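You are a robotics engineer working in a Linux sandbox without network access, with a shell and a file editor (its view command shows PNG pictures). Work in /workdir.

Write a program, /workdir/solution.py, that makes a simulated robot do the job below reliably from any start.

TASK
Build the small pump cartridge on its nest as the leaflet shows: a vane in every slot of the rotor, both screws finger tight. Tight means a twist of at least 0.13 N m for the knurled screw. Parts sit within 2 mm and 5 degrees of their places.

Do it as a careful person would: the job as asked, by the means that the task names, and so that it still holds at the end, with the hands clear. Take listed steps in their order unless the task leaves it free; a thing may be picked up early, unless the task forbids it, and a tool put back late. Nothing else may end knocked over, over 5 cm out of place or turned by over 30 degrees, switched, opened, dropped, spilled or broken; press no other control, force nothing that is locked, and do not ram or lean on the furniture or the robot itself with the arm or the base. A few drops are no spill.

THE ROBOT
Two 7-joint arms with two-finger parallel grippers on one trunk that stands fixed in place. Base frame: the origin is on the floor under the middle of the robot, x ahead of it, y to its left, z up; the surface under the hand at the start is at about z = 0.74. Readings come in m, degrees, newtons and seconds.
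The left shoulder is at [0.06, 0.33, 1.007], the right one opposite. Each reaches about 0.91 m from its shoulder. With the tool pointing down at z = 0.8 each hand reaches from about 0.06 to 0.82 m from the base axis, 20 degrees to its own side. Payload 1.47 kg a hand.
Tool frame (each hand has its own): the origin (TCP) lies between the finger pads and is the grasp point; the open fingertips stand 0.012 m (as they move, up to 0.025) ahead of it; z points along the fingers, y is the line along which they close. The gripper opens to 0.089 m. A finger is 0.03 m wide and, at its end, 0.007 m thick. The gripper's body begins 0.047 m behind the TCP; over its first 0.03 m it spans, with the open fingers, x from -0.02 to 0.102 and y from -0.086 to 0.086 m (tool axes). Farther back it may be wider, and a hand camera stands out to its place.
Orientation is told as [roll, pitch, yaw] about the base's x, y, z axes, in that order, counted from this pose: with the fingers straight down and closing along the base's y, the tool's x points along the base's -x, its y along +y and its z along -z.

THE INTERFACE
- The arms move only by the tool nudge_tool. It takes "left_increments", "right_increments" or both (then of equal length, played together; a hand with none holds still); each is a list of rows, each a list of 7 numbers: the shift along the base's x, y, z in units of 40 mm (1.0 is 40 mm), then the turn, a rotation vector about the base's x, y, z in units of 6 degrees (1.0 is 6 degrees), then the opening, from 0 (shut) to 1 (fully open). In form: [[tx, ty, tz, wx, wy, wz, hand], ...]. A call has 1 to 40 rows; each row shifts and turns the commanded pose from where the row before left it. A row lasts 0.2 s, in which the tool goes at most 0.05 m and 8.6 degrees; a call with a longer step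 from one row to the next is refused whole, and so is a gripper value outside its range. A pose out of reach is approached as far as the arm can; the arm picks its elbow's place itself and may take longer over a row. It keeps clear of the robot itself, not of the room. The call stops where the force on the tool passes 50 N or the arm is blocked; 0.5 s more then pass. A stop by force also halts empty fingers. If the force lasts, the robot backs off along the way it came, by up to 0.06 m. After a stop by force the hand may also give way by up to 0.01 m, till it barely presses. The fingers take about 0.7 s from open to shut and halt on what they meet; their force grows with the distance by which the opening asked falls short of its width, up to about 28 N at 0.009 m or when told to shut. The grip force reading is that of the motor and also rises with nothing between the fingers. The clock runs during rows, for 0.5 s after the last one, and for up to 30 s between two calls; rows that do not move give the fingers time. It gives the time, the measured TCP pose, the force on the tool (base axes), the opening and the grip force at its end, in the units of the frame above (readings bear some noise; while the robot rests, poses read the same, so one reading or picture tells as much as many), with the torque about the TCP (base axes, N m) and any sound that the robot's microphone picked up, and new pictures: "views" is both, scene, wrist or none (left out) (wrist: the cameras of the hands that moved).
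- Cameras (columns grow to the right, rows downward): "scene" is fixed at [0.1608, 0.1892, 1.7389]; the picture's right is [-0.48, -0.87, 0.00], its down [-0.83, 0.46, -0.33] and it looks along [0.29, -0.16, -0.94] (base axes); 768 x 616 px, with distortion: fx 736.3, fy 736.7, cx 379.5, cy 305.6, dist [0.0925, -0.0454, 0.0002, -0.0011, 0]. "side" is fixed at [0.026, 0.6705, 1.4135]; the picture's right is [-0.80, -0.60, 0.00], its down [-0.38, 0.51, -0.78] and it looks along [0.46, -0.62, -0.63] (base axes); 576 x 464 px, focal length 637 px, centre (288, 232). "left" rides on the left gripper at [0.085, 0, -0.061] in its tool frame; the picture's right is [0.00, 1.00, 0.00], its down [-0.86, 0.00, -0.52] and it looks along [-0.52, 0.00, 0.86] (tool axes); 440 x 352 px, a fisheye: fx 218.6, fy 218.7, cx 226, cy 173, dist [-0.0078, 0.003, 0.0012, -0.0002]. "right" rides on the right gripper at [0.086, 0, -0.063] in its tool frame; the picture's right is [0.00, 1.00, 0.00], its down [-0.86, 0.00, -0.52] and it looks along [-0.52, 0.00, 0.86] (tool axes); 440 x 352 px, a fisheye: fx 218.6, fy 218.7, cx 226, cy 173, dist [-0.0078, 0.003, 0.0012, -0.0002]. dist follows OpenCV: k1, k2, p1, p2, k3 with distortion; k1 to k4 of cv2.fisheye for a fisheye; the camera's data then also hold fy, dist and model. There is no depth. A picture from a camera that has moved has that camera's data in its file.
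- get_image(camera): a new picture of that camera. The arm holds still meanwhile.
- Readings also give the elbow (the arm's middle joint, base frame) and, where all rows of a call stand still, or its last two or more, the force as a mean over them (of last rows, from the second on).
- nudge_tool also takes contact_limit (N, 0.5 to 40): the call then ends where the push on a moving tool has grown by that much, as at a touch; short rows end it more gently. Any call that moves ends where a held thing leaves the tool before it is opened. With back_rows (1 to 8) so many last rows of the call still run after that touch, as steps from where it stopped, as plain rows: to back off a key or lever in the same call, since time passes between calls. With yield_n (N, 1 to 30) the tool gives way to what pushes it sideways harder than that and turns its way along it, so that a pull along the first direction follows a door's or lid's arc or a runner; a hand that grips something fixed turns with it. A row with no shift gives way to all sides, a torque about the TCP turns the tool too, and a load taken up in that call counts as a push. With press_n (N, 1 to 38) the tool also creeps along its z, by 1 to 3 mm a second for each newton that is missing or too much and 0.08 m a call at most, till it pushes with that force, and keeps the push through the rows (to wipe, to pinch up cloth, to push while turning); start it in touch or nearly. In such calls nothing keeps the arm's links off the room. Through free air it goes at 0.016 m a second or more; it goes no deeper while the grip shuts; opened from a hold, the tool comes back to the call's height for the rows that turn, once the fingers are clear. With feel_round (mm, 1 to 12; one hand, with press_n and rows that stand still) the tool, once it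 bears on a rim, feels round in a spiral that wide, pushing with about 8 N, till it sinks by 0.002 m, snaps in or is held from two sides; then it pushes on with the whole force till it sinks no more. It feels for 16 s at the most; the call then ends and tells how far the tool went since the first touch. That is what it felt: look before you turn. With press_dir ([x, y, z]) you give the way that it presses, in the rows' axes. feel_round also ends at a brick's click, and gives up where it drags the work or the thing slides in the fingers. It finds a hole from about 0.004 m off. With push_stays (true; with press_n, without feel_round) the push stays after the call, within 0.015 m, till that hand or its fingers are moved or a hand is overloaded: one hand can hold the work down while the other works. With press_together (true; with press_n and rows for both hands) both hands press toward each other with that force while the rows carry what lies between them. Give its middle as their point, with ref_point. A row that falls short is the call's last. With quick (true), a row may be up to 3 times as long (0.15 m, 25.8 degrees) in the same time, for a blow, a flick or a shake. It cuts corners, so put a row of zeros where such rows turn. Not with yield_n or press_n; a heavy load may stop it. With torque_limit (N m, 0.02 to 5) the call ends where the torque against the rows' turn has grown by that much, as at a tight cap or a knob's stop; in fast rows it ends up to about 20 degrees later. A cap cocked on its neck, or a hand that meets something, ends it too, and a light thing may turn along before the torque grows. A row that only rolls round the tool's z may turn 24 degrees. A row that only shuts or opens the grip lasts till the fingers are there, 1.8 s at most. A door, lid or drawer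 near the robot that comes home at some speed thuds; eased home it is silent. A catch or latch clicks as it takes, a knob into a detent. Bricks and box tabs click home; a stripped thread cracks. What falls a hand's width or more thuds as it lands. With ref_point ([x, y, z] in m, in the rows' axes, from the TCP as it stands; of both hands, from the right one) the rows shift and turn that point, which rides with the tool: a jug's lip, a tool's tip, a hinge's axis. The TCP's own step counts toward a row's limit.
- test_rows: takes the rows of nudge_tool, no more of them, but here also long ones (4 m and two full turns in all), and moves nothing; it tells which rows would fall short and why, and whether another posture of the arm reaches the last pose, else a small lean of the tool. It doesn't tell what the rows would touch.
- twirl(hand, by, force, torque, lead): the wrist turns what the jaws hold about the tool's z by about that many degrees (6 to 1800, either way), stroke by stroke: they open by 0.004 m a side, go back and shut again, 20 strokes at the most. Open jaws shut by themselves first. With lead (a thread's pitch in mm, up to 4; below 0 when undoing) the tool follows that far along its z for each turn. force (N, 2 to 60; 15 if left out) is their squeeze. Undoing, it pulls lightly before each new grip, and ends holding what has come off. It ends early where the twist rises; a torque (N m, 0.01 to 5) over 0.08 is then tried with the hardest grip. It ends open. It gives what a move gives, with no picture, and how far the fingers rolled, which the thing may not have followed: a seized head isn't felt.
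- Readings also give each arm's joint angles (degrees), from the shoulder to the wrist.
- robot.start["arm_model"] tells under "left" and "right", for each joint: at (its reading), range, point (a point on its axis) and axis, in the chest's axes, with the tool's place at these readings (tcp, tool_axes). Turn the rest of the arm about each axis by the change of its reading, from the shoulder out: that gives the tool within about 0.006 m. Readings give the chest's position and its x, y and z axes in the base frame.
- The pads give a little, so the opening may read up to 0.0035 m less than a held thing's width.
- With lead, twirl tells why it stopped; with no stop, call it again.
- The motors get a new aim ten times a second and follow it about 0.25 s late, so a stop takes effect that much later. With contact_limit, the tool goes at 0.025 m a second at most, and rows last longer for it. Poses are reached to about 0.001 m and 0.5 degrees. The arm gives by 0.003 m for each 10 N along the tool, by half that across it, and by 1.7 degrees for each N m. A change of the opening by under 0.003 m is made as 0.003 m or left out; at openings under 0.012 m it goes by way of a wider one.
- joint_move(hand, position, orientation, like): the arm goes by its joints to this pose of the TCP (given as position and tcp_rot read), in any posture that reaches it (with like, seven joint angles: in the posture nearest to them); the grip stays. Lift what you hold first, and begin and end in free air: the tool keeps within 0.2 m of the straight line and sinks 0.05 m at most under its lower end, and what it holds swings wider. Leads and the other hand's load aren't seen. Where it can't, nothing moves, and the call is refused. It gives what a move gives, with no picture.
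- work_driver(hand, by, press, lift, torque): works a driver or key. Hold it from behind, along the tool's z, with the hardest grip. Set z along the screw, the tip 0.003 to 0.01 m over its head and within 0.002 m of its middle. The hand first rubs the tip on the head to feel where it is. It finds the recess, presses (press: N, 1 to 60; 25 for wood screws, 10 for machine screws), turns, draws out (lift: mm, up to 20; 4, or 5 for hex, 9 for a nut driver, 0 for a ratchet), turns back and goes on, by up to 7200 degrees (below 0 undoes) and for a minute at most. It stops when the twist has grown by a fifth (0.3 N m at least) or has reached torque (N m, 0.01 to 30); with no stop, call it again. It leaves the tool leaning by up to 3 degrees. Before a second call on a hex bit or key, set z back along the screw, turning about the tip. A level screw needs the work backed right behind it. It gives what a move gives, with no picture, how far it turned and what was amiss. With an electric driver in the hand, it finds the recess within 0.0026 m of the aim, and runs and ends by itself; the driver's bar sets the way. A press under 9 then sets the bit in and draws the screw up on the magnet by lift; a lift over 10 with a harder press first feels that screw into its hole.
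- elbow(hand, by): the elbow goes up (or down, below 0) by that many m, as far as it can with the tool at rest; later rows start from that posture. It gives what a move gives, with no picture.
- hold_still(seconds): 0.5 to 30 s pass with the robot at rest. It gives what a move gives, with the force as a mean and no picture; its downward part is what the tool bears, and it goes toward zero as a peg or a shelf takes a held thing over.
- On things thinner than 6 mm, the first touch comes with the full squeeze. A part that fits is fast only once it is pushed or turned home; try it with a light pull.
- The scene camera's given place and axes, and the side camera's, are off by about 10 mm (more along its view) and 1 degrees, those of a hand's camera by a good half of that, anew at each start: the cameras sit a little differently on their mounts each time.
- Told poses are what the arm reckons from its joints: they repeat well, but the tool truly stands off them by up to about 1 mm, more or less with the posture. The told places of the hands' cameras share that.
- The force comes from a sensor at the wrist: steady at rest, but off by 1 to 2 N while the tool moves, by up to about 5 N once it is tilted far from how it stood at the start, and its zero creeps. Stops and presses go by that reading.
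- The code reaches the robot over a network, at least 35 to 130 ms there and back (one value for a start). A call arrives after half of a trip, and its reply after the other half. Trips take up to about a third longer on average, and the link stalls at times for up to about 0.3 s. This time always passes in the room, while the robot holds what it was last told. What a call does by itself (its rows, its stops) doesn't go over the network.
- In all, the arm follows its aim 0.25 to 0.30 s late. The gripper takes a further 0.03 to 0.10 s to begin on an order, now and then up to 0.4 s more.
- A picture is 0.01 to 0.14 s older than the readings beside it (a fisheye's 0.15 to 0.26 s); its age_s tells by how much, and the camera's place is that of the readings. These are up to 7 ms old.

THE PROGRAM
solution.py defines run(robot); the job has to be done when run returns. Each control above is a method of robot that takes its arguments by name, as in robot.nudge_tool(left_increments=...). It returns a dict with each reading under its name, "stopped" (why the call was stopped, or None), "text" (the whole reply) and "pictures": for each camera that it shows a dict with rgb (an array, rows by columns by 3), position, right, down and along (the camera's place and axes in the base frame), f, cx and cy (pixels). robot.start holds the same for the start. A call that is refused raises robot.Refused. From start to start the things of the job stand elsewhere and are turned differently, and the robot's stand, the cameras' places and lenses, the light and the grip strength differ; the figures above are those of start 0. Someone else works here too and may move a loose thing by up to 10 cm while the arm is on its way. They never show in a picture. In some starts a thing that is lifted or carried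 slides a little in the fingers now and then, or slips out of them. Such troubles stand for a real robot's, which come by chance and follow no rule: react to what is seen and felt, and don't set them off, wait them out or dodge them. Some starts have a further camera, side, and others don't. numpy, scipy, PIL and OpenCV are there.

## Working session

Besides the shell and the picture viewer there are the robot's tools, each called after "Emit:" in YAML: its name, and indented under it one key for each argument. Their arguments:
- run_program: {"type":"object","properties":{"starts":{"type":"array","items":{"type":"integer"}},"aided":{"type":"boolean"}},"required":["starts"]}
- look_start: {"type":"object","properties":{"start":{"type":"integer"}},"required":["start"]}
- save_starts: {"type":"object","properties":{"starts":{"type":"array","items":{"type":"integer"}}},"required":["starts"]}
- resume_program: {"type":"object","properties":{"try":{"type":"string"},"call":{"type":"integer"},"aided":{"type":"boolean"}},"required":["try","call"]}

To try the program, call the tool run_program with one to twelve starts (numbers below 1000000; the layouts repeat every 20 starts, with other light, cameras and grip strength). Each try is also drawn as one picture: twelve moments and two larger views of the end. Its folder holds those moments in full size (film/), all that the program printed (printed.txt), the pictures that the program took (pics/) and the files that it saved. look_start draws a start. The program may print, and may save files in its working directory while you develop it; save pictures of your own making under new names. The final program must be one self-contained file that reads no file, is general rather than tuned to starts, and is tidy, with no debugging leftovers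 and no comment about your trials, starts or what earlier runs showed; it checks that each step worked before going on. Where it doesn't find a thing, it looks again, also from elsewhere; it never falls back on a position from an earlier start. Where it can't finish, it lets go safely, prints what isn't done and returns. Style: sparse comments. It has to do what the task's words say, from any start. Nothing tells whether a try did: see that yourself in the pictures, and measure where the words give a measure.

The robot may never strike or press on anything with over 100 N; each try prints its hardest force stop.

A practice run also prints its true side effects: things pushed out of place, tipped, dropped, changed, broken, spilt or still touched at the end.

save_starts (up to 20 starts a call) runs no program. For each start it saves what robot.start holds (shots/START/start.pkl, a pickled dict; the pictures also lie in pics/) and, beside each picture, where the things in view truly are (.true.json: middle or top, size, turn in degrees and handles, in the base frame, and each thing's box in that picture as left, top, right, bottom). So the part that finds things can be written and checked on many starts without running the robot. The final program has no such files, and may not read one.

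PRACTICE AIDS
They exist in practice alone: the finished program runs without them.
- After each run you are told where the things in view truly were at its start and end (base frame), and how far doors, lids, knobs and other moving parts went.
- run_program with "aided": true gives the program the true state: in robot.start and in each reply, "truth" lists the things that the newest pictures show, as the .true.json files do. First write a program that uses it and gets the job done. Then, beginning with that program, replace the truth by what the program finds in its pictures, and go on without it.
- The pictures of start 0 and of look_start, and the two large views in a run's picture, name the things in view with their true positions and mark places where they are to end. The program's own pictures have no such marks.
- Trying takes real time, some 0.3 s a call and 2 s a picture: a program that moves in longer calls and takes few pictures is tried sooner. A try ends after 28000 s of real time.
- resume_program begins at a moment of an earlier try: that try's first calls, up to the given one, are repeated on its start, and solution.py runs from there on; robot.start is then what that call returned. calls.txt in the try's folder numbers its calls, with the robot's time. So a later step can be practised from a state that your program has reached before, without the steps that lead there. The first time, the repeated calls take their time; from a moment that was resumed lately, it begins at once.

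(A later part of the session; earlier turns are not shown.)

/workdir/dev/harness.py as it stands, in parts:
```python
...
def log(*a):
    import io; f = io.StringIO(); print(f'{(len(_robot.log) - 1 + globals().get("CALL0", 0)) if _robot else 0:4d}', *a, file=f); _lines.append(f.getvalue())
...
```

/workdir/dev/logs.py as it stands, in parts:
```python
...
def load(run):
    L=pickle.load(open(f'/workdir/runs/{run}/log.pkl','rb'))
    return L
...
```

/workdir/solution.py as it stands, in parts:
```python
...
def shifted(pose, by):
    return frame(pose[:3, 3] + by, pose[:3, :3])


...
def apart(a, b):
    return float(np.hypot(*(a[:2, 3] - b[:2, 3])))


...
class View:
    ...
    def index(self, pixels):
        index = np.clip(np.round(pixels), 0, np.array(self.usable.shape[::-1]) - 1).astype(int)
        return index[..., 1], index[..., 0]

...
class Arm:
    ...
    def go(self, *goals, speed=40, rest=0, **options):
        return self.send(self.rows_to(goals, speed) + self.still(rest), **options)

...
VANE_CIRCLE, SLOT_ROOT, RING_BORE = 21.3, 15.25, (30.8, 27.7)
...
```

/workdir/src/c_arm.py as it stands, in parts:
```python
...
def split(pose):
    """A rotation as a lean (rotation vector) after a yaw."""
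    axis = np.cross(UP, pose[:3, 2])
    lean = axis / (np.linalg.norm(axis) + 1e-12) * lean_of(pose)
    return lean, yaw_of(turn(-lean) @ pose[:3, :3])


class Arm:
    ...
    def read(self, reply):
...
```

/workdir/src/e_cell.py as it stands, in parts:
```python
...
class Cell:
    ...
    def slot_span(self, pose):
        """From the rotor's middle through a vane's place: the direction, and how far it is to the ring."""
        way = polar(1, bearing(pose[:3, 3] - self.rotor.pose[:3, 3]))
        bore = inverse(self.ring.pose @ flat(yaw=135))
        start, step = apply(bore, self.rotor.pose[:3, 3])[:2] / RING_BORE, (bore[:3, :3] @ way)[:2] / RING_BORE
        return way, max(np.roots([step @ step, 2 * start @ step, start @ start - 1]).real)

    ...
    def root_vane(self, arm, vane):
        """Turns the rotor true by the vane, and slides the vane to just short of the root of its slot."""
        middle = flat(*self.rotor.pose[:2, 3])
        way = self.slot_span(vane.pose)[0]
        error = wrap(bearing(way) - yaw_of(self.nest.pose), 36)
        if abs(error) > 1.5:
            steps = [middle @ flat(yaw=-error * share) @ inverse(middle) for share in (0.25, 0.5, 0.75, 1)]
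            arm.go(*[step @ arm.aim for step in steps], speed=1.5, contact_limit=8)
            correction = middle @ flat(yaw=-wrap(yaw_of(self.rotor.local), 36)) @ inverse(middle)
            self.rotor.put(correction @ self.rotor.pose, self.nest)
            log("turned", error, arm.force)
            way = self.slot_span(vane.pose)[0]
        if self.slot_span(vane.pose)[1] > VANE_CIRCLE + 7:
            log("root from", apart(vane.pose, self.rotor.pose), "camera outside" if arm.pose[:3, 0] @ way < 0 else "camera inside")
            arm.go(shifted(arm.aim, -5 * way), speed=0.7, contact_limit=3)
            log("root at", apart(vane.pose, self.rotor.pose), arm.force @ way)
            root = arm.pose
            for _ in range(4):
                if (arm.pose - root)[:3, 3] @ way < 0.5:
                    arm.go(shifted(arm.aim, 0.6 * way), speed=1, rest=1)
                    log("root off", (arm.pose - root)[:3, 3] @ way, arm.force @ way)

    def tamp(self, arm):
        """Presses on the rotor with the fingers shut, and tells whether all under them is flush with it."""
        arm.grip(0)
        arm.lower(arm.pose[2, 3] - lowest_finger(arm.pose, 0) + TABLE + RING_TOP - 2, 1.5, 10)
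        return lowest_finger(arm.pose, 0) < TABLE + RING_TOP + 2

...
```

View /workdir/runs/034_start64/film.png

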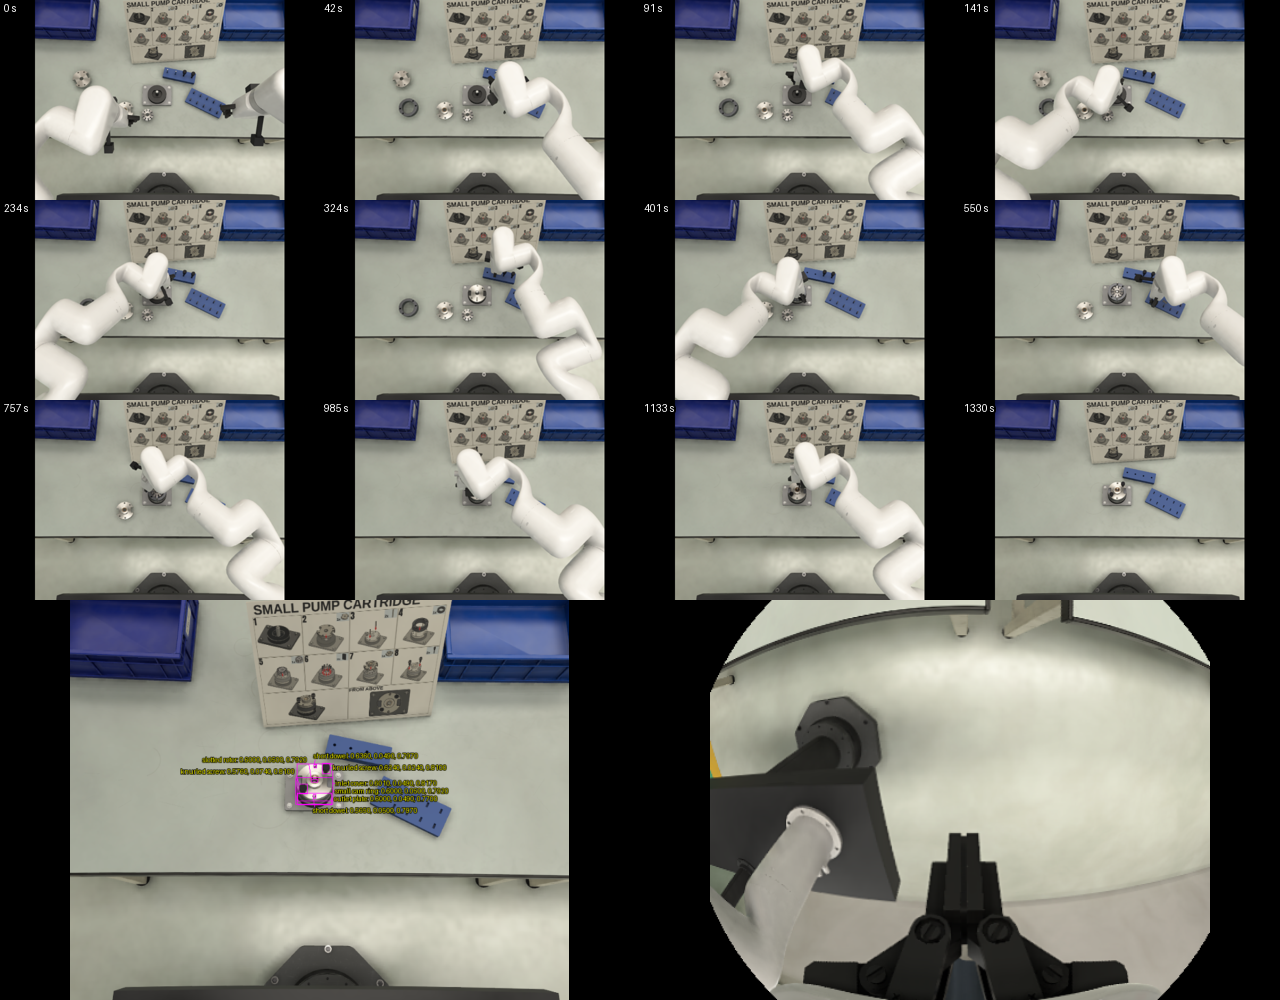

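Emit:
run_program:
  starts: [53,60,62,65,66,68,63,70,71,73]
  aided: true

```text
start 53: the program ran to its end; ended at 654 s after 370 calls; force stops 0; side effects: none; picture: runs/036_start53/film.png
truly, at the start (base frame, m): outlet plate middle [0.445, 0.118, 0.75], turned 126.0 degrees; small cam ring middle [0.416, 0.269, 0.752], turned -20.0 degrees; slotted rotor middle [0.584, 0.05, 0.752], turned -26.0 degrees; small vane middle [0.39, -0.092, 0.757], turned 17.0 degrees; small vane middle [0.4, -0.124, 0.757], turned 17.0 degrees; small vane middle [0.41, -0.157, 0.757], turned 17.0 degrees; small vane middle [0.421, -0.189, 0.757], turned 17.0 degrees; small vane middle [0.431, -0.222, 0.757], turned 17.0 degrees; small vane middle [0.428, -0.08, 0.757], turned 17.0 degrees; small vane middle [0.439, -0.112, 0.757], turned 17.0 degrees; small vane middle [0.449, -0.145, 0.757], turned 17.0 degrees; small vane middle [0.459, -0.177, 0.757], turned 17.0 degrees; small vane middle [0.469, -0.21, 0.757], turned 17.0 degrees; inlet cover middle [0.566, 0.313, 0.753], turned 79.0 degrees; short dowel middle [0.547, -0.155, 0.771], turned -68.0 degrees; short dowel middle [0.562, -0.192, 0.771], turned -68.0 degrees
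truly, at the end (base frame, m): outlet plate middle [0.5, 0.0, 0.77], turned 90.0 degrees; small cam ring middle [0.5, 0.0, 0.792], turned -90.0 degrees; slotted rotor middle [0.5, 0.0, 0.792], turned -17.0 degrees; small vane middle [0.512, 0.018, 0.792], turned 56.0 degrees; small vane middle [0.499, 0.022, 0.792], turned 91.0 degrees; small vane middle [0.501, -0.023, 0.792], turned 92.0 degrees; small vane middle [0.514, -0.017, 0.792], turned -52.0 degrees; small vane middle [0.487, 0.017, 0.792], turned 127.0 degrees; small vane middle [0.48, -0.007, 0.792], turned 21.0 degrees; small vane middle [0.479, 0.007, 0.792], turned -17.0 degrees; small vane middle [0.52, 0.008, 0.792], turned 21.0 degrees; small vane middle [0.488, -0.018, 0.792], turned 56.0 degrees; small vane middle [0.522, -0.006, 0.792], turned -16.0 degrees; inlet cover middle [0.566, 0.313, 0.753], turned 79.0 degrees; short dowel middle [0.465, 0.0, 0.797], turned -29.0 degrees; short dowel middle [0.536, 0.0, 0.797], turned -1.0 degrees
 real 811 cpu 55

start 60: the program ran to its end; ended at 895 s after 451 calls; force stops 0; side effects: none; picture: runs/036_start60/film.png
truly, at the start (base frame, m): outlet plate middle [0.439, 0.147, 0.75], turned -46.0 degrees; small cam ring middle [0.578, 0.389, 0.752], turned 142.0 degrees; slotted rotor middle [0.582, -0.06, 0.752], turned 71.0 degrees; small vane middle [0.412, -0.025, 0.757], turned -28.0 degrees; small vane middle [0.396, -0.055, 0.757], turned -28.0 degrees; small vane middle [0.38, -0.085, 0.757], turned -28.0 degrees; small vane middle [0.364, -0.115, 0.757], turned -28.0 degrees; small vane middle [0.348, -0.145, 0.757], turned -28.0 degrees; small vane middle [0.447, -0.044, 0.757], turned -28.0 degrees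; small vane middle [0.431, -0.074, 0.757], turned -28.0 degrees; small vane middle [0.415, -0.104, 0.757], turned -28.0 degrees; small vane middle [0.399, -0.134, 0.757], turned -28.0 degrees; small vane middle [0.383, -0.164, 0.757], turned -28.0 degrees; inlet cover middle [0.587, 0.235, 0.753], turned -130.0 degrees; short dowel middle [0.531, -0.146, 0.771], turned -76.0 degrees; short dowel middle [0.541, -0.185, 0.771], turned -76.0 degrees
truly, at the end (base frame, m): outlet plate middle [0.5, 0.05, 0.77], turned -90.0 degrees; small cam ring middle [0.5, 0.05, 0.792], turned 90.0 degrees; slotted rotor middle [0.5, 0.05, 0.792], turned 88.0 degrees; small vane middle [0.521, 0.043, 0.792], turned -19.0 degrees; small vane middle [0.486, 0.032, 0.792], turned 54.0 degrees; small vane middle [0.521, 0.056, 0.792], turned 16.0 degrees; small vane middle [0.479, 0.058, 0.792], turned -20.0 degrees; small vane middle [0.48, 0.044, 0.792], turned 16.0 degrees; small vane middle [0.512, 0.032, 0.792], turned -55.0 degrees; small vane middle [0.499, 0.029, 0.792], turned -92.0 degrees; small vane middle [0.488, 0.068, 0.792], turned -56.0 degrees; small vane middle [0.501, 0.072, 0.792], turned -92.0 degrees; small vane middle [0.513, 0.067, 0.792], turned 53.0 degrees; inlet cover middle [0.587, 0.235, 0.753], turned -130.0 degrees; short dowel middle [0.465, 0.05, 0.797], turned -26.0 degrees; short dowel middle [0.536, 0.05, 0.797], turned -2.0 degrees
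 244    STOP stopped in row 7 (left hand): the held thing left the tool; the commanded pose is now the measure
 244 TROUBLE the vane slipped out of the fingers
 394    STOP stopped in row 9 (right hand): the held thing left the tool; the commanded pose is now the measur
 394 TROUBLE the vane slipped out of the fingers
 real 899 cpu 92

start 62: the program ran to its end; ended at 880 s after 435 calls; force stops 0; side effects: none; picture: runs/036_start62/film.png
truly, at the start (base frame, m): outlet plate middle [0.694, 0.096, 0.75], turned -153.0 degrees; small cam ring middle [0.484, 0.252, 0.752], turned 72.0 degrees; slotted rotor middle [0.508, 0.069, 0.752], turned 98.0 degrees; small vane middle [0.487, -0.042, 0.757], turned -15.0 degrees; small vane middle [0.478, -0.075, 0.757], turned -15.0 degrees; small vane middle [0.469, -0.108, 0.757], turned -15.0 degrees; small vane middle [0.46, -0.14, 0.757], turned -15.0 degrees; small vane middle [0.451, -0.173, 0.757], turned -15.0 degrees; small vane middle [0.525, -0.052, 0.757], turned -15.0 degrees; small vane middle [0.516, -0.085, 0.757], turned -15.0 degrees; small vane middle [0.508, -0.118, 0.757], turned -15.0 degrees; small vane middle [0.499, -0.151, 0.757], turned -15.0 degrees; small vane middle [0.49, -0.184, 0.757], turned -15.0 degrees; inlet cover middle [0.625, 0.36, 0.753], turned 166.0 degrees; short dowel middle [0.612, -0.065, 0.771], turned -88.0 degrees; short dowel middle [0.613, -0.105, 0.771], turned -88.0 degrees
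truly, at the end (base frame, m): outlet plate middle [0.6, 0.1, 0.77], turned -90.0 degrees; small cam ring middle [0.6, 0.1, 0.792], turned 90.0 degrees; slotted rotor middle [0.6, 0.1, 0.792], turned 91.0 degrees; small vane middle [0.588, 0.082, 0.792], turned 53.0 degrees; small vane middle [0.621, 0.094, 0.792], turned -18.0 degrees; small vane middle [0.579, 0.106, 0.792], turned -17.0 degrees; small vane middle [0.62, 0.107, 0.792], turned 19.0 degrees; small vane middle [0.579, 0.093, 0.792], turned 19.0 degrees; small vane middle [0.587, 0.117, 0.792], turned -53.0 degrees; small vane middle [0.613, 0.083, 0.792], turned -53.0 degrees; small vane middle [0.6, 0.078, 0.792], turned 91.0 degrees; small vane middle [0.6, 0.122, 0.792], turned 91.0 degrees; small vane middle [0.613, 0.118, 0.792], turned 55.0 degrees; inlet cover middle [0.625, 0.36, 0.753], turned 166.0 degrees; short dowel middle [0.565, 0.1, 0.797], turned -29.0 degrees; short dowel middle [0.636, 0.1, 0.797], turned -4.0 degrees
 163    STOP stopped in row 7 (left hand): the held thing left the tool; the commanded pose is now the measure
 163 TROUBLE the rotor slipped out of the fingers
 232    STOP stopped in row 6 (left hand): the held thing left the tool; the commanded pose is now the measure
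 232 TROUBLE the vane slipped out of the fingers
 360    STOP stopped in row 9 (left hand): the held thing left the tool; the commanded pose is now the measure
 360 TROUBLE the vane slipped out of the fingers
 real 863 cpu 100

start 65: the program ran to its end; ended at 687 s after 383 calls; force stops 0; side effects: none; picture: runs/036_start65/film.png
truly, at the start (base frame, m): outlet plate middle [0.587, 0.167, 0.75], turned -97.0 degrees; small cam ring middle [0.516, 0.385, 0.752], turned -107.0 degrees; slotted rotor middle [0.759, 0.097, 0.752], turned 96.0 degrees; small vane middle [0.561, -0.038, 0.757], turned -18.0 degrees; small vane middle [0.55, -0.07, 0.757], turned -18.0 degrees; small vane middle [0.54, -0.103, 0.757], turned -18.0 degrees; small vane middle [0.53, -0.135, 0.757], turned -18.0 degrees; small vane middle [0.52, -0.168, 0.757], turned -18.0 degrees; small vane middle [0.599, -0.05, 0.757], turned -18.0 degrees; small vane middle [0.589, -0.082, 0.757], turned -18.0 degrees; small vane middle [0.578, -0.115, 0.757], turned -18.0 degrees; small vane middle [0.568, -0.147, 0.757], turned -18.0 degrees; small vane middle [0.558, -0.18, 0.757], turned -18.0 degrees; inlet cover middle [0.688, 0.323, 0.753], turned -50.0 degrees; short dowel middle [0.683, -0.057, 0.771], turned -62.0 degrees; short dowel middle [0.702, -0.093, 0.771], turned -62.0 degrees
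truly, at the end (base frame, m): outlet plate middle [0.65, 0.05, 0.77], turned -89.0 degrees; small cam ring middle [0.651, 0.05, 0.792], turned -89.0 degrees; slotted rotor middle [0.65, 0.05, 0.792], turned 90.0 degrees; small vane middle [0.664, 0.068, 0.792], turned 53.0 degrees; small vane middle [0.629, 0.057, 0.792], turned -19.0 degrees; small vane middle [0.671, 0.056, 0.792], turned 18.0 degrees; small vane middle [0.671, 0.043, 0.792], turned -19.0 degrees; small vane middle [0.629, 0.044, 0.792], turned 16.0 degrees; small vane middle [0.638, 0.067, 0.792], turned -54.0 degrees; small vane middle [0.663, 0.032, 0.792], turned -54.0 degrees; small vane middle [0.65, 0.027, 0.792], turned -91.0 degrees; small vane middle [0.637, 0.032, 0.792], turned 54.0 degrees; small vane middle [0.65, 0.072, 0.792], turned 89.0 degrees; inlet cover middle [0.688, 0.323, 0.753], turned -50.0 degrees; short dowel middle [0.615, 0.049, 0.797], turned -29.0 degrees; short dowel middle [0.686, 0.051, 0.798], turned 0.0 degrees
 real 832 cpu 54

start 66: the program ran to its end; ended at 669 s after 363 calls; force stops 0; side effects: none; picture: runs/036_start66/film.png
truly, at the start (base frame, m): outlet plate middle [0.632, 0.242, 0.75], turned -45.0 degrees; small cam ring middle [0.596, 0.382, 0.752], turned 95.0 degrees; slotted rotor middle [0.486, 0.162, 0.752], turned -64.0 degrees; small vane middle [0.434, -0.075, 0.757], turned 1.0 degrees; small vane middle [0.435, -0.109, 0.757], turned 1.0 degrees; small vane middle [0.435, -0.143, 0.757], turned 1.0 degrees; small vane middle [0.436, -0.177, 0.757], turned 1.0 degrees; small vane middle [0.437, -0.211, 0.757], turned 1.0 degrees; small vane middle [0.474, -0.074, 0.757], turned 1.0 degrees;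 small vane middle [0.475, -0.108, 0.757], turned 1.0 degrees; small vane middle [0.475, -0.142, 0.757], turned 1.0 degrees; small vane middle [0.476, -0.176, 0.757], turned 1.0 degrees; small vane middle [0.477, -0.21, 0.757], turned 1.0 degrees; inlet cover middle [0.643, 0.043, 0.753], turned -135.0 degrees; short dowel middle [0.65, -0.129, 0.771], turned -75.0 degrees; short dowel middle [0.661, -0.168, 0.771], turned -75.0 degrees
truly, at the end (base frame, m): outlet plate middle [0.55, 0.05, 0.77], turned -90.0 degrees; small cam ring middle [0.55, 0.05, 0.792], turned 90.0 degrees; slotted rotor middle [0.55, 0.05, 0.792], turned -54.0 degrees; small vane middle [0.563, 0.067, 0.792], turned 54.0 degrees; small vane middle [0.55, 0.072, 0.792], turned 90.0 degrees; small vane middle [0.55, 0.028, 0.792], turned 90.0 degrees; small vane middle [0.563, 0.032, 0.792], turned -54.0 degrees; small vane middle [0.537, 0.067, 0.792], turned -54.0 degrees; small vane middle [0.571, 0.056, 0.792], turned 18.0 degrees; small vane middle [0.528, 0.043, 0.792], turned 18.0 degrees; small vane middle [0.529, 0.057, 0.792], turned -19.0 degrees; small vane middle [0.57, 0.043, 0.792], turned -18.0 degrees; small vane middle [0.537, 0.033, 0.792], turned 54.0 degrees; inlet cover middle [0.643, 0.043, 0.753], turned -135.0 degrees; short dowel middle [0.515, 0.05, 0.797], turned 0.0 degrees; short dowel middle [0.586, 0.05, 0.797], turned 0.0 degrees
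 real 747 cpu 54

start 68: the program ran to its end; ended at 692 s after 373 calls; force stops 0; side effects: none; picture: runs/036_start68/film.png
truly, at the start (base frame, m): outlet plate middle [0.552, 0.072, 0.75], turned -97.0 degrees; small cam ring middle [0.518, 0.368, 0.752], turned 151.0 degrees; slotted rotor middle [0.586, 0.178, 0.752], turned -12.0 degrees; small vane middle [0.506, -0.062, 0.757], turned -3.0 degrees; small vane middle [0.504, -0.096, 0.757], turned -3.0 degrees; small vane middle [0.502, -0.13, 0.757], turned -3.0 degrees; small vane middle [0.5, -0.164, 0.757], turned -3.0 degrees; small vane middle [0.498, -0.198, 0.757], turned -3.0 degrees; small vane middle [0.546, -0.065, 0.757], turned -3.0 degrees; small vane middle [0.544, -0.099, 0.757], turned -3.0 degrees; small vane middle [0.542, -0.133, 0.757], turned -3.0 degrees; small vane middle [0.54, -0.167, 0.757], turned -3.0 degrees; small vane middle [0.538, -0.2, 0.757], turned -3.0 degrees; inlet cover middle [0.681, 0.404, 0.753], turned 132.0 degrees; short dowel middle [0.661, -0.143, 0.771], turned -61.0 degrees; short dowel middle [0.68, -0.178, 0.771], turned -61.0 degrees
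truly, at the end (base frame, m): outlet plate middle [0.65, 0.049, 0.77], turned -91.0 degrees; small cam ring middle [0.65, 0.05, 0.792], turned 88.0 degrees; slotted rotor middle [0.651, 0.05, 0.792], turned -19.0 degrees; small vane middle [0.663, 0.067, 0.792], turned 53.0 degrees; small vane middle [0.629, 0.057, 0.792], turned -19.0 degrees; small vane middle [0.67, 0.043, 0.792], turned -19.0 degrees; small vane middle [0.671, 0.056, 0.792], turned 19.0 degrees; small vane middle [0.63, 0.043, 0.792], turned 19.0 degrees; small vane middle [0.638, 0.067, 0.792], turned -55.0 degrees; small vane middle [0.663, 0.032, 0.792], turned -55.0 degrees; small vane middle [0.65, 0.028, 0.792], turned 89.0 degrees; small vane middle [0.651, 0.072, 0.792], turned 89.0 degrees; small vane middle [0.637, 0.032, 0.792], turned 53.0 degrees; inlet cover middle [0.681, 0.404, 0.753], turned 132.0 degrees; short dowel middle [0.614, 0.05, 0.797], turned 3.0 degrees; short dowel middle [0.686, 0.049, 0.797], turned 0.0 degrees
 real 762 cpu 54

start 63: the program ran to its end; ended at 703 s after 374 calls; force stops 0; side effects: none; picture: runs/036_start63/film.png
truly, at the start (base frame, m): outlet plate middle [0.453, 0.114, 0.75], turned -148.0 degrees; small cam ring middle [0.672, 0.435, 0.752], turned -93.0 degrees; slotted rotor middle [0.67, -0.104, 0.752], turned 150.0 degrees; small vane middle [0.39, -0.036, 0.757], turned 11.0 degrees; small vane middle [0.397, -0.069, 0.757], turned 11.0 degrees; small vane middle [0.403, -0.103, 0.757], turned 11.0 degrees; small vane middle [0.409, -0.136, 0.757], turned 11.0 degrees; small vane middle [0.416, -0.169, 0.757], turned 11.0 degrees; small vane middle [0.429, -0.028, 0.757], turned 11.0 degrees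; small vane middle [0.436, -0.062, 0.757], turned 11.0 degrees; small vane middle [0.442, -0.095, 0.757], turned 11.0 degrees; small vane middle [0.449, -0.129, 0.757], turned 11.0 degrees; small vane middle [0.455, -0.162, 0.757], turned 11.0 degrees; inlet cover middle [0.645, 0.153, 0.753], turned 31.0 degrees; short dowel middle [0.544, -0.096, 0.771], turned -79.0 degrees; short dowel middle [0.551, -0.136, 0.771], turned -79.0 degrees
truly, at the end (base frame, m): outlet plate middle [0.55, 0.099, 0.77], turned -90.0 degrees; small cam ring middle [0.551, 0.1, 0.792], turned -91.0 degrees; slotted rotor middle [0.55, 0.1, 0.792], turned 162.0 degrees; small vane middle [0.538, 0.082, 0.792], turned 54.0 degrees; small vane middle [0.55, 0.121, 0.792], turned 90.0 degrees; small vane middle [0.55, 0.078, 0.792], turned 90.0 degrees; small vane middle [0.563, 0.082, 0.792], turned -54.0 degrees; small vane middle [0.538, 0.117, 0.792], turned -54.0 degrees; small vane middle [0.53, 0.107, 0.792], turned -16.0 degrees; small vane middle [0.53, 0.093, 0.792], turned 18.0 degrees; small vane middle [0.571, 0.106, 0.792], turned 20.0 degrees; small vane middle [0.572, 0.093, 0.792], turned -18.0 degrees; small vane middle [0.563, 0.117, 0.792], turned 53.0 degrees; inlet cover middle [0.645, 0.153, 0.753], turned 31.0 degrees; short dowel middle [0.515, 0.1, 0.798], turned -33.0 degrees; short dowel middle [0.586, 0.099, 0.797], turned -1.0 degrees
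 real 738 cpu 54

start 70: the program ran to its end; ended at 706 s after 385 calls; force stops 0; side effects: none; picture: runs/036_start70/film.png
truly, at the start (base frame, m): outlet plate middle [0.484, 0.199, 0.75], turned -40.0 degrees; small cam ring middle [0.618, 0.227, 0.752], turned 158.0 degrees; slotted rotor middle [0.52, 0.029, 0.752], turned 64.0 degrees; small vane middle [0.525, -0.098, 0.757], turned 8.0 degrees; small vane middle [0.53, -0.132, 0.757], turned 8.0 degrees; small vane middle [0.534, -0.166, 0.757], turned 8.0 degrees; small vane middle [0.539, -0.199, 0.757], turned 8.0 degrees; small vane middle [0.543, -0.233, 0.757], turned 8.0 degrees; small vane middle [0.565, -0.093, 0.757], turned 8.0 degrees; small vane middle [0.569, -0.127, 0.757], turned 8.0 degrees; small vane middle [0.574, -0.16, 0.757], turned 8.0 degrees; small vane middle [0.578, -0.194, 0.757], turned 8.0 degrees; small vane middle [0.583, -0.228, 0.757], turned 8.0 degrees; inlet cover middle [0.667, 0.398, 0.753], turned 82.0 degrees; short dowel middle [0.649, -0.032, 0.771], turned -61.0 degrees; short dowel middle [0.668, -0.067, 0.771], turned -61.0 degrees
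truly, at the end (base frame, m): outlet plate middle [0.6, 0.1, 0.77], turned -91.0 degrees; small cam ring middle [0.6, 0.1, 0.792], turned 89.0 degrees; slotted rotor middle [0.6, 0.1, 0.792], turned 90.0 degrees; small vane middle [0.6, 0.122, 0.792], turned 90.0 degrees; small vane middle [0.587, 0.082, 0.792], turned 53.0 degrees; small vane middle [0.6, 0.078, 0.792], turned 89.0 degrees; small vane middle [0.587, 0.117, 0.792], turned -54.0 degrees; small vane middle [0.612, 0.082, 0.792], turned -54.0 degrees; small vane middle [0.621, 0.106, 0.792], turned 19.0 degrees; small vane middle [0.621, 0.093, 0.792], turned -18.0 degrees; small vane middle [0.613, 0.117, 0.792], turned 53.0 degrees; small vane middle [0.58, 0.093, 0.792], turned 18.0 degrees; small vane middle [0.58, 0.107, 0.792], turned -18.0 degrees; inlet cover middle [0.667, 0.398, 0.753], turned 82.0 degrees; short dowel middle [0.565, 0.1, 0.798], turned -31.0 degrees; short dowel middle [0.636, 0.099, 0.798], turned 0.0 degrees
 real 737 cpu 54

start 71: the program ran to its end; ended at 719 s after 394 calls; force stops 0; side effects: none; picture: runs/036_start71/film.png
truly, at the start (base frame, m): outlet plate middle [0.434, -0.022, 0.75], turned -144.0 degrees; small cam ring middle [0.511, 0.348, 0.752], turned -6.0 degrees; slotted rotor middle [0.679, 0.255, 0.752], turned 133.0 degrees; small vane middle [0.481, -0.162, 0.757], turned 5.0 degrees; small vane middle [0.485, -0.196, 0.757], turned 5.0 degrees; small vane middle [0.488, -0.23, 0.757], turned 5.0 degrees; small vane middle [0.491, -0.264, 0.757], turned 5.0 degrees; small vane middle [0.494, -0.297, 0.757], turned 5.0 degrees; small vane middle [0.521, -0.158, 0.757], turned 5.0 degrees; small vane middle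 [0.524, -0.192, 0.757], turned 5.0 degrees; small vane middle [0.528, -0.226, 0.757], turned 5.0 degrees; small vane middle [0.531, -0.26, 0.757], turned 5.0 degrees; small vane middle [0.534, -0.294, 0.757], turned 5.0 degrees; inlet cover middle [0.432, 0.18, 0.753], turned 173.0 degrees; short dowel middle [0.607, -0.109, 0.771], turned -87.0 degrees; short dowel middle [0.608, -0.149, 0.771], turned -87.0 degrees
truly, at the end (base frame, m): outlet plate middle [0.55, 0.0, 0.77], turned -91.0 degrees; small cam ring middle [0.55, 0.0, 0.792], turned -91.0 degrees; slotted rotor middle [0.55, 0.0, 0.792], turned 89.0 degrees; small vane middle [0.563, 0.017, 0.792], turned 53.0 degrees; small vane middle [0.55, 0.023, 0.792], turned 89.0 degrees; small vane middle [0.549, -0.022, 0.792], turned 89.0 degrees; small vane middle [0.562, -0.018, 0.792], turned -55.0 degrees; small vane middle [0.538, 0.017, 0.792], turned 125.0 degrees; small vane middle [0.571, 0.006, 0.792], turned 17.0 degrees; small vane middle [0.528, -0.006, 0.792], turned 16.0 degrees; small vane middle [0.529, 0.007, 0.792], turned -20.0 degrees; small vane middle [0.57, -0.007, 0.792], turned -19.0 degrees; small vane middle [0.537, -0.017, 0.792], turned 53.0 degrees; inlet cover middle [0.432, 0.18, 0.753], turned 173.0 degrees; short dowel middle [0.514, 0.0, 0.798], turned -33.0 degrees; short dowel middle [0.585, -0.001, 0.797], turned -1.0 degrees
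 real 756 cpu 53

start 73: the program ran to its end; ended at 659 s after 357 calls; force stops 0; side effects: none; picture: runs/036_start73/film.png
truly, at the start (base frame, m): outlet plate middle [0.445, 0.118, 0.75], turned 126.0 degrees; small cam ring middle [0.416, 0.269, 0.752], turned -20.0 degrees; slotted rotor middle [0.584, 0.05, 0.752], turned -26.0 degrees; small vane middle [0.39, -0.092, 0.757], turned 17.0 degrees; small vane middle [0.4, -0.124, 0.757], turned 17.0 degrees; small vane middle [0.41, -0.157, 0.757], turned 17.0 degrees; small vane middle [0.421, -0.189, 0.757], turned 17.0 degrees; small vane middle [0.431, -0.222, 0.757], turned 17.0 degrees; small vane middle [0.428, -0.08, 0.757], turned 17.0 degrees; small vane middle [0.439, -0.112, 0.757], turned 17.0 degrees; small vane middle [0.449, -0.145, 0.757], turned 17.0 degrees; small vane middle [0.459, -0.177, 0.757], turned 17.0 degrees; small vane middle [0.469, -0.21, 0.757], turned 17.0 degrees; inlet cover middle [0.566, 0.313, 0.753], turned 79.0 degrees; short dowel middle [0.547, -0.155, 0.771], turned -68.0 degrees; short dowel middle [0.562, -0.192, 0.771], turned -68.0 degrees
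truly, at the end (base frame, m): outlet plate middle [0.5, 0.0, 0.77], turned 90.0 degrees; small cam ring middle [0.5, 0.0, 0.792], turned -90.0 degrees; slotted rotor middle [0.499, 0.0, 0.792], turned -17.0 degrees; small vane middle [0.512, 0.018, 0.792], turned 54.0 degrees; small vane middle [0.499, 0.021, 0.792], turned 91.0 degrees; small vane middle [0.487, 0.018, 0.792], turned -53.0 degrees; small vane middle [0.5, -0.022, 0.792], turned 90.0 degrees; small vane middle [0.513, -0.017, 0.792], turned -53.0 degrees; small vane middle [0.52, 0.007, 0.792], turned 18.0 degrees; small vane middle [0.479, -0.007, 0.792], turned 18.0 degrees; small vane middle [0.479, 0.006, 0.792], turned -17.0 degrees; small vane middle [0.521, -0.006, 0.792], turned -17.0 degrees; small vane middle [0.487, -0.018, 0.792], turned 54.0 degrees; inlet cover middle [0.566, 0.313, 0.753], turned 79.0 degrees; short dowel middle [0.465, 0.0, 0.797], turned -29.0 degrees; short dowel middle [0.536, 0.0, 0.797], turned -2.0 degrees
 real 707 cpu 54
```

```bash
cd /workdir/dev; python3 vr2.py 036; python3 - <<'P'
import pickle,numpy as np
o=pickle.load(open('vr2.pkl','rb'))
w=[x for x in o if 5<x['dir']<70]
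print(len(o),len(w))
for k in ('r0','r1','f'):
    print(k,np.percentile([x[k] for x in w],[0,5,25,50,75,95,100]).round(2))
print('d',np.percentile([x['r1']-x['r0'] for x in w],[0,5,25,50,75,95,100]).round(2))
n=[x for x in o if not 5<x['dir']<70]
for k in ('r0','r1','f'):
    print('narrow',k,np.percentile([x[k] for x in n],[0,5,25,50,75,95,100]).round(2))
P
grep -h "root" ../runs/036_start53/log.txt | head -40
```

```text
99
root False 39 r0 [20.87 21.4  22.2 ] r1 [ 1 19 15  4  0  0  0] d [ 0  0  6 27  5  1  0  0]
99 39
r0 [20.81 20.87 21.4  21.4  21.84 22.2  22.47]
r1 [20.   20.81 21.19 21.4  22.14 22.8  23.09]
f [-2.12 -0.81 -0.3  -0.02  0.23  0.75  1.13]
d [-1.4  -0.99  0.    0.    0.    1.01  1.9 ]
narrow r0 [20.   20.81 21.35 22.   22.14 23.   23.09]
narrow r1 [20.81 20.81 21.4  22.   22.14 23.   23.02]
narrow f [-1.9  -1.06 -0.4  -0.08  0.31  0.7   0.9 ]
 229 root from 22.262215523069163 camera inside
 230 root at 22.19949569843064 0.10811897551752302
 231 root off 0.0 0.1999585866962087
 232 root off 0.3019728005866677 -1.2078912023466708
 233 root off 0.5039663078252309 -1.1119817500832758
 247 root from 22.744087855399062 camera outside
 248 root at 21.179915235386513 -0.9033639905809452
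 249 root off 1.2998006982155212 -1.8839498534490915
 269 root from 22.23878777361745 camera outside
 270 root at 19.042491289304674 0.829712490437196
 271 root off 0.057532296715794004 -0.7028617378845605
 272 root off 0.41797478954227163 -1.956786106511452
 273 root off 0.8844702519161595 -2.12037137277469
 303 root from 21.96284303085016 camera inside
 304 root at 20.14897133266805 0.6250235568015056
 305 root off 0.0 0.22057450622814734
 306 root off 0.941092910911394 0.1838745443452109
 324 root from 22.026538650723012 camera outside
 325 root at 20.348439495712963 1.6113153316037043
 326 root off 0.4451328176146345 -0.358544902380417
 327 root off 0.4451328176146345 -0.008076566528928327
 328 root off 1.933594076254592 0.02415130793615825
 358 root from 21.449619947160606 camera inside
 359 root at 20.81766701238518 -0.022588133279813516
 360 root off 0.0 -0.5274187981472999
 361 root off 0.7213781850963834 -0.7333425752361512
```

```bash
cd /workdir/dev; python3 - <<'P'
import pickle,numpy as np,glob,re
o=pickle.load(open('vr2.pkl','rb'))
rows=[]
for x in o:
    L=open(f"../runs/{x['run']}/log.txt").read().splitlines()
    off=[l.split() for l in L if 'root off' in l and x['i']-5<=int(l.split()[0])<x['i']]
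    at=[l.split() for l in L if 'root at' in l and x['i']-6<=int(l.split()[0])<x['i']]
    if off: rows.append((float(off[-1][3]),len(off),float(at[0][3]),float(at[0][4]),x['r0'],x['r1'],x['dir'],x['tilt']))
r=np.array(rows); np.set_printoptions(suppress=True,precision=2,linewidth=150)
print(r[np.argsort(r[:,0])])
print(np.polyfit(r[:,0],r[:,4],1), np.polyfit(r[:,0],r[:,5],1), r.mean(0), r.std(0))
P
```

```text
[[  0.5    3.    22.2    0.11  23.02  23.    92.     0.  ]
 [  0.6    2.    20.49   0.7   21.02  22.    93.     0.  ]
 [  0.7    2.    21.22   0.86  22.14  21.84  18.     0.  ]
 [  0.7    2.    20.83   1.32  21.84  20.88  16.     0.  ]
 [  0.7    2.    20.53   0.42  21.4   21.4   53.     0.  ]
 [  0.71   2.    21.57   0.63  21.19  22.14  19.     0.  ]
 [  0.72   2.    20.82  -0.02  21.19  21.19  19.     0.  ]
 [  0.73   2.    19.85   0.73  20.88  20.88  17.     0.  ]
 [  0.73   2.    20.53   0.42  21.84  21.84  16.     0.  ]
 [  0.73   2.    20.27   1.31  21.4   21.4   53.     0.  ]
 [  0.74   2.    20.83   0.28  21.4   20.    53.     0.  ]
 [  0.74   2.    21.18   1.04  21.4   21.4   53.     0.  ]
 [  0.79   2.    19.82   0.96  21.4   22.8   53.     0.  ]
 [  0.8    2.    19.91   0.5   22.    21.    90.     0.  ]
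 [  0.82   2.    20.5    0.76  21.19  22.14 161.     0.  ]
 [  0.82   4.    18.86   2.31  21.4   21.4   53.     0.  ]
 [  0.85   2.    19.61   0.78  21.84  21.84  16.     0.  ]
 [  0.86   1.    20.56   0.76  20.81  20.81  55.     0.  ]
 [  0.88   3.    19.04   0.83  20.81  20.81  55.     0.  ]
 [  0.89   2.    20.74  -0.41  21.54  21.54 158.     0.  ]
 [  0.89   2.    20.86  -0.15  21.84  21.84  16.     0.  ]
 [  0.9    2.    19.94   0.2   22.    22.    90.     0.  ]
 [  0.9    2.    20.61   1.5   22.    22.    90.     0.  ]
 [  0.92   2.    20.7    0.69  21.84  21.84  16.     0.  ]
 [  0.94   2.    20.15   0.63  21.63  22.2   56.     0.  ]
 [  0.94   2.    20.24  -0.1   21.4   20.81  53.     0.  ]
 [  0.95   2.    21.03   0.86  21.19  21.19 161.     0.  ]
 [  0.98   2.    20.83   0.41  21.84  22.8   16.     0.  ]
 [  0.98   2.    19.84   0.88  21.84  21.84  16.     0.  ]
 [  0.98   2.    20.8    1.14  21.19  22.14 161.     0.  ]
 [  0.98   2.    19.98   0.78  21.4   21.4   53.     0.  ]
 [  1.     2.    20.17   1.    21.    21.    90.     0.  ]
 [  1.     2.    19.87   0.5   21.    23.    90.     0.  ]
 [  1.01   2.    19.75   1.09  21.    21.    90.     0.  ]
 [  1.01   2.    19.49   1.74  21.19  21.19  19.     0.  ]
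 [  1.02   2.    20.39   0.96  21.4   20.81  53.     0.  ]
 [  1.03   2.    21.23   0.58  20.88  22.14 163.     0.  ]
 [  1.04   2.    20.89   0.62  22.2   22.2   54.     0.  ]
 [  1.07   1.    20.51   0.51  21.54  21.54 158.     0.  ]
 [  1.08   2.    20.01   1.27  21.4   21.4   53.     0.  ]
 [  1.1    2.    20.48   0.6   22.02  22.    93.     0.  ]
 [  1.1    2.    20.23   0.3   21.02  21.    87.     0.  ]
 [  1.1    2.    20.21   1.6   22.    22.    90.     0.  ]
 [  1.11   2.    21.29   1.3   22.    22.    90.     0.  ]
 [  1.14   2.    21.47   0.86  21.54  21.19 158.     0.  ]
 [  1.14   2.    20.58   0.89  21.19  23.09  19.     0.  ]
 [  1.2    2.    20.91   0.69  21.84  21.19  16.     0.  ]
 [  1.21   2.    21.11   0.85  21.84  22.14  16.     0.  ]
 [  1.24   3.    20.81   1.04  22.2   22.2   54.     0.  ]
 [  1.26   1.    20.17   0.64  21.19  21.19  19.     0.  ]
 [  1.26   2.    20.41   0.91  22.14  22.14  18.     0.  ]
 [  1.28   2.    20.14   0.32  21.4   21.4   53.     0.  ]
 [  1.3    2.    21.05   1.72  22.2   22.8   54.     0.  ]
 [  1.3    1.    21.18  -0.9   22.    22.    90.     0.  ]
 [  1.3    2.    20.04   0.7   22.    22.    90.     0.  ]
 [  1.31   2.    19.73   1.49  22.02  22.02  87.     0.  ]
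 [  1.34   2.    20.56   1.37  22.2   22.2   54.     0.  ]
 [  1.36   2.    19.92   0.58  21.4   21.4   53.     0.  ]
 [  1.4    2.    20.36   1.28  22.02  22.02  87.     0.  ]
 [  1.48   2.    20.45   0.45  22.14  21.84  18.     0.  ]
 [  1.56   2.    20.77   0.82  22.2   22.2   54.     0.  ]
 [  1.6    2.    20.48   1.3   22.    22.    90.     0.  ]
 [  1.6    3.    19.81   1.2   22.    22.    90.     0.  ]
 [  1.93   3.    20.35   1.61  22.47  21.19  21.     0.  ]]
[ 0.61 21.  ] [ 0.31 21.39] [ 1.04  2.05 20.45  0.8  21.63 21.72 64.72  0.  ] [ 0.27  0.45  0.59  0.53  0.46  0.62 43.32  0.  ]
```

```bash
cd /workdir; python3 - <<'P'
p='src/e_cell.py'; s=open(p).read()
a=s.index('        if self.slot_span(vane.pose)[1] > VANE_CIRCLE + 7:'); b=s.index('    def tamp(')
new='''        if self.slot_span(vane.pose)[1] < VANE_CIRCLE + 7:
            return
        for _ in range(2):
            arm.go(shifted(arm.aim, -5 * way), speed=0.7, contact_limit=3)
            log("root at", apart(vane.pose, self.rotor.pose), arm.force @ way)
            if apart(vane.pose, self.rotor.pose) < VANE_CIRCLE + 0.3:
                break
        # A vane that is let go against the root springs outwards.
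        root = arm.pose
        for _ in range(4):
            if (arm.pose - root)[:3, 3] @ way < 0.4:
                arm.go(shifted(arm.aim, 0.5 * way), speed=1, rest=1)
                log("root off", (arm.pose - root)[:3, 3] @ way, arm.force @ way)

'''
s=s[:a]+new+s[b:]
open(p,'w').write(s)
P
python3 dev/final.py; cp solution.py dev/final_037.py; rm -rf src_037; mkdir src_037; cp src/*.py src_037/; diff dev/final_034.py solution.py; python3 -m pyflakes solution.py 2>/dev/null; grep -n "log(" solution.py | head; wc solution.py
```

```text
1826 lines
1467c1467
<         """Turns the rotor true by the vane, and slides the vane to the root of its slot."""
---
>         """Turns the rotor true by the vane, and slides the vane to just short of the root of its slot."""
1477c1477,1479
<         if self.slot_span(vane.pose)[1] > VANE_CIRCLE + 7:
---
>         if self.slot_span(vane.pose)[1] < VANE_CIRCLE + 7:
>             return
>         for _ in range(2):
1478a1481,1487
>             if apart(vane.pose, self.rotor.pose) < VANE_CIRCLE + 0.3:
>                 break
>         # A vane that is let go against the root springs outwards.
>         root = arm.pose
>         for _ in range(4):
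>             if (arm.pose - root)[:3, 3] @ way < 0.4:
>                 arm.go(shifted(arm.aim, 0.5 * way), speed=1, rest=1)
 1825 11272 92232 solution.py
```

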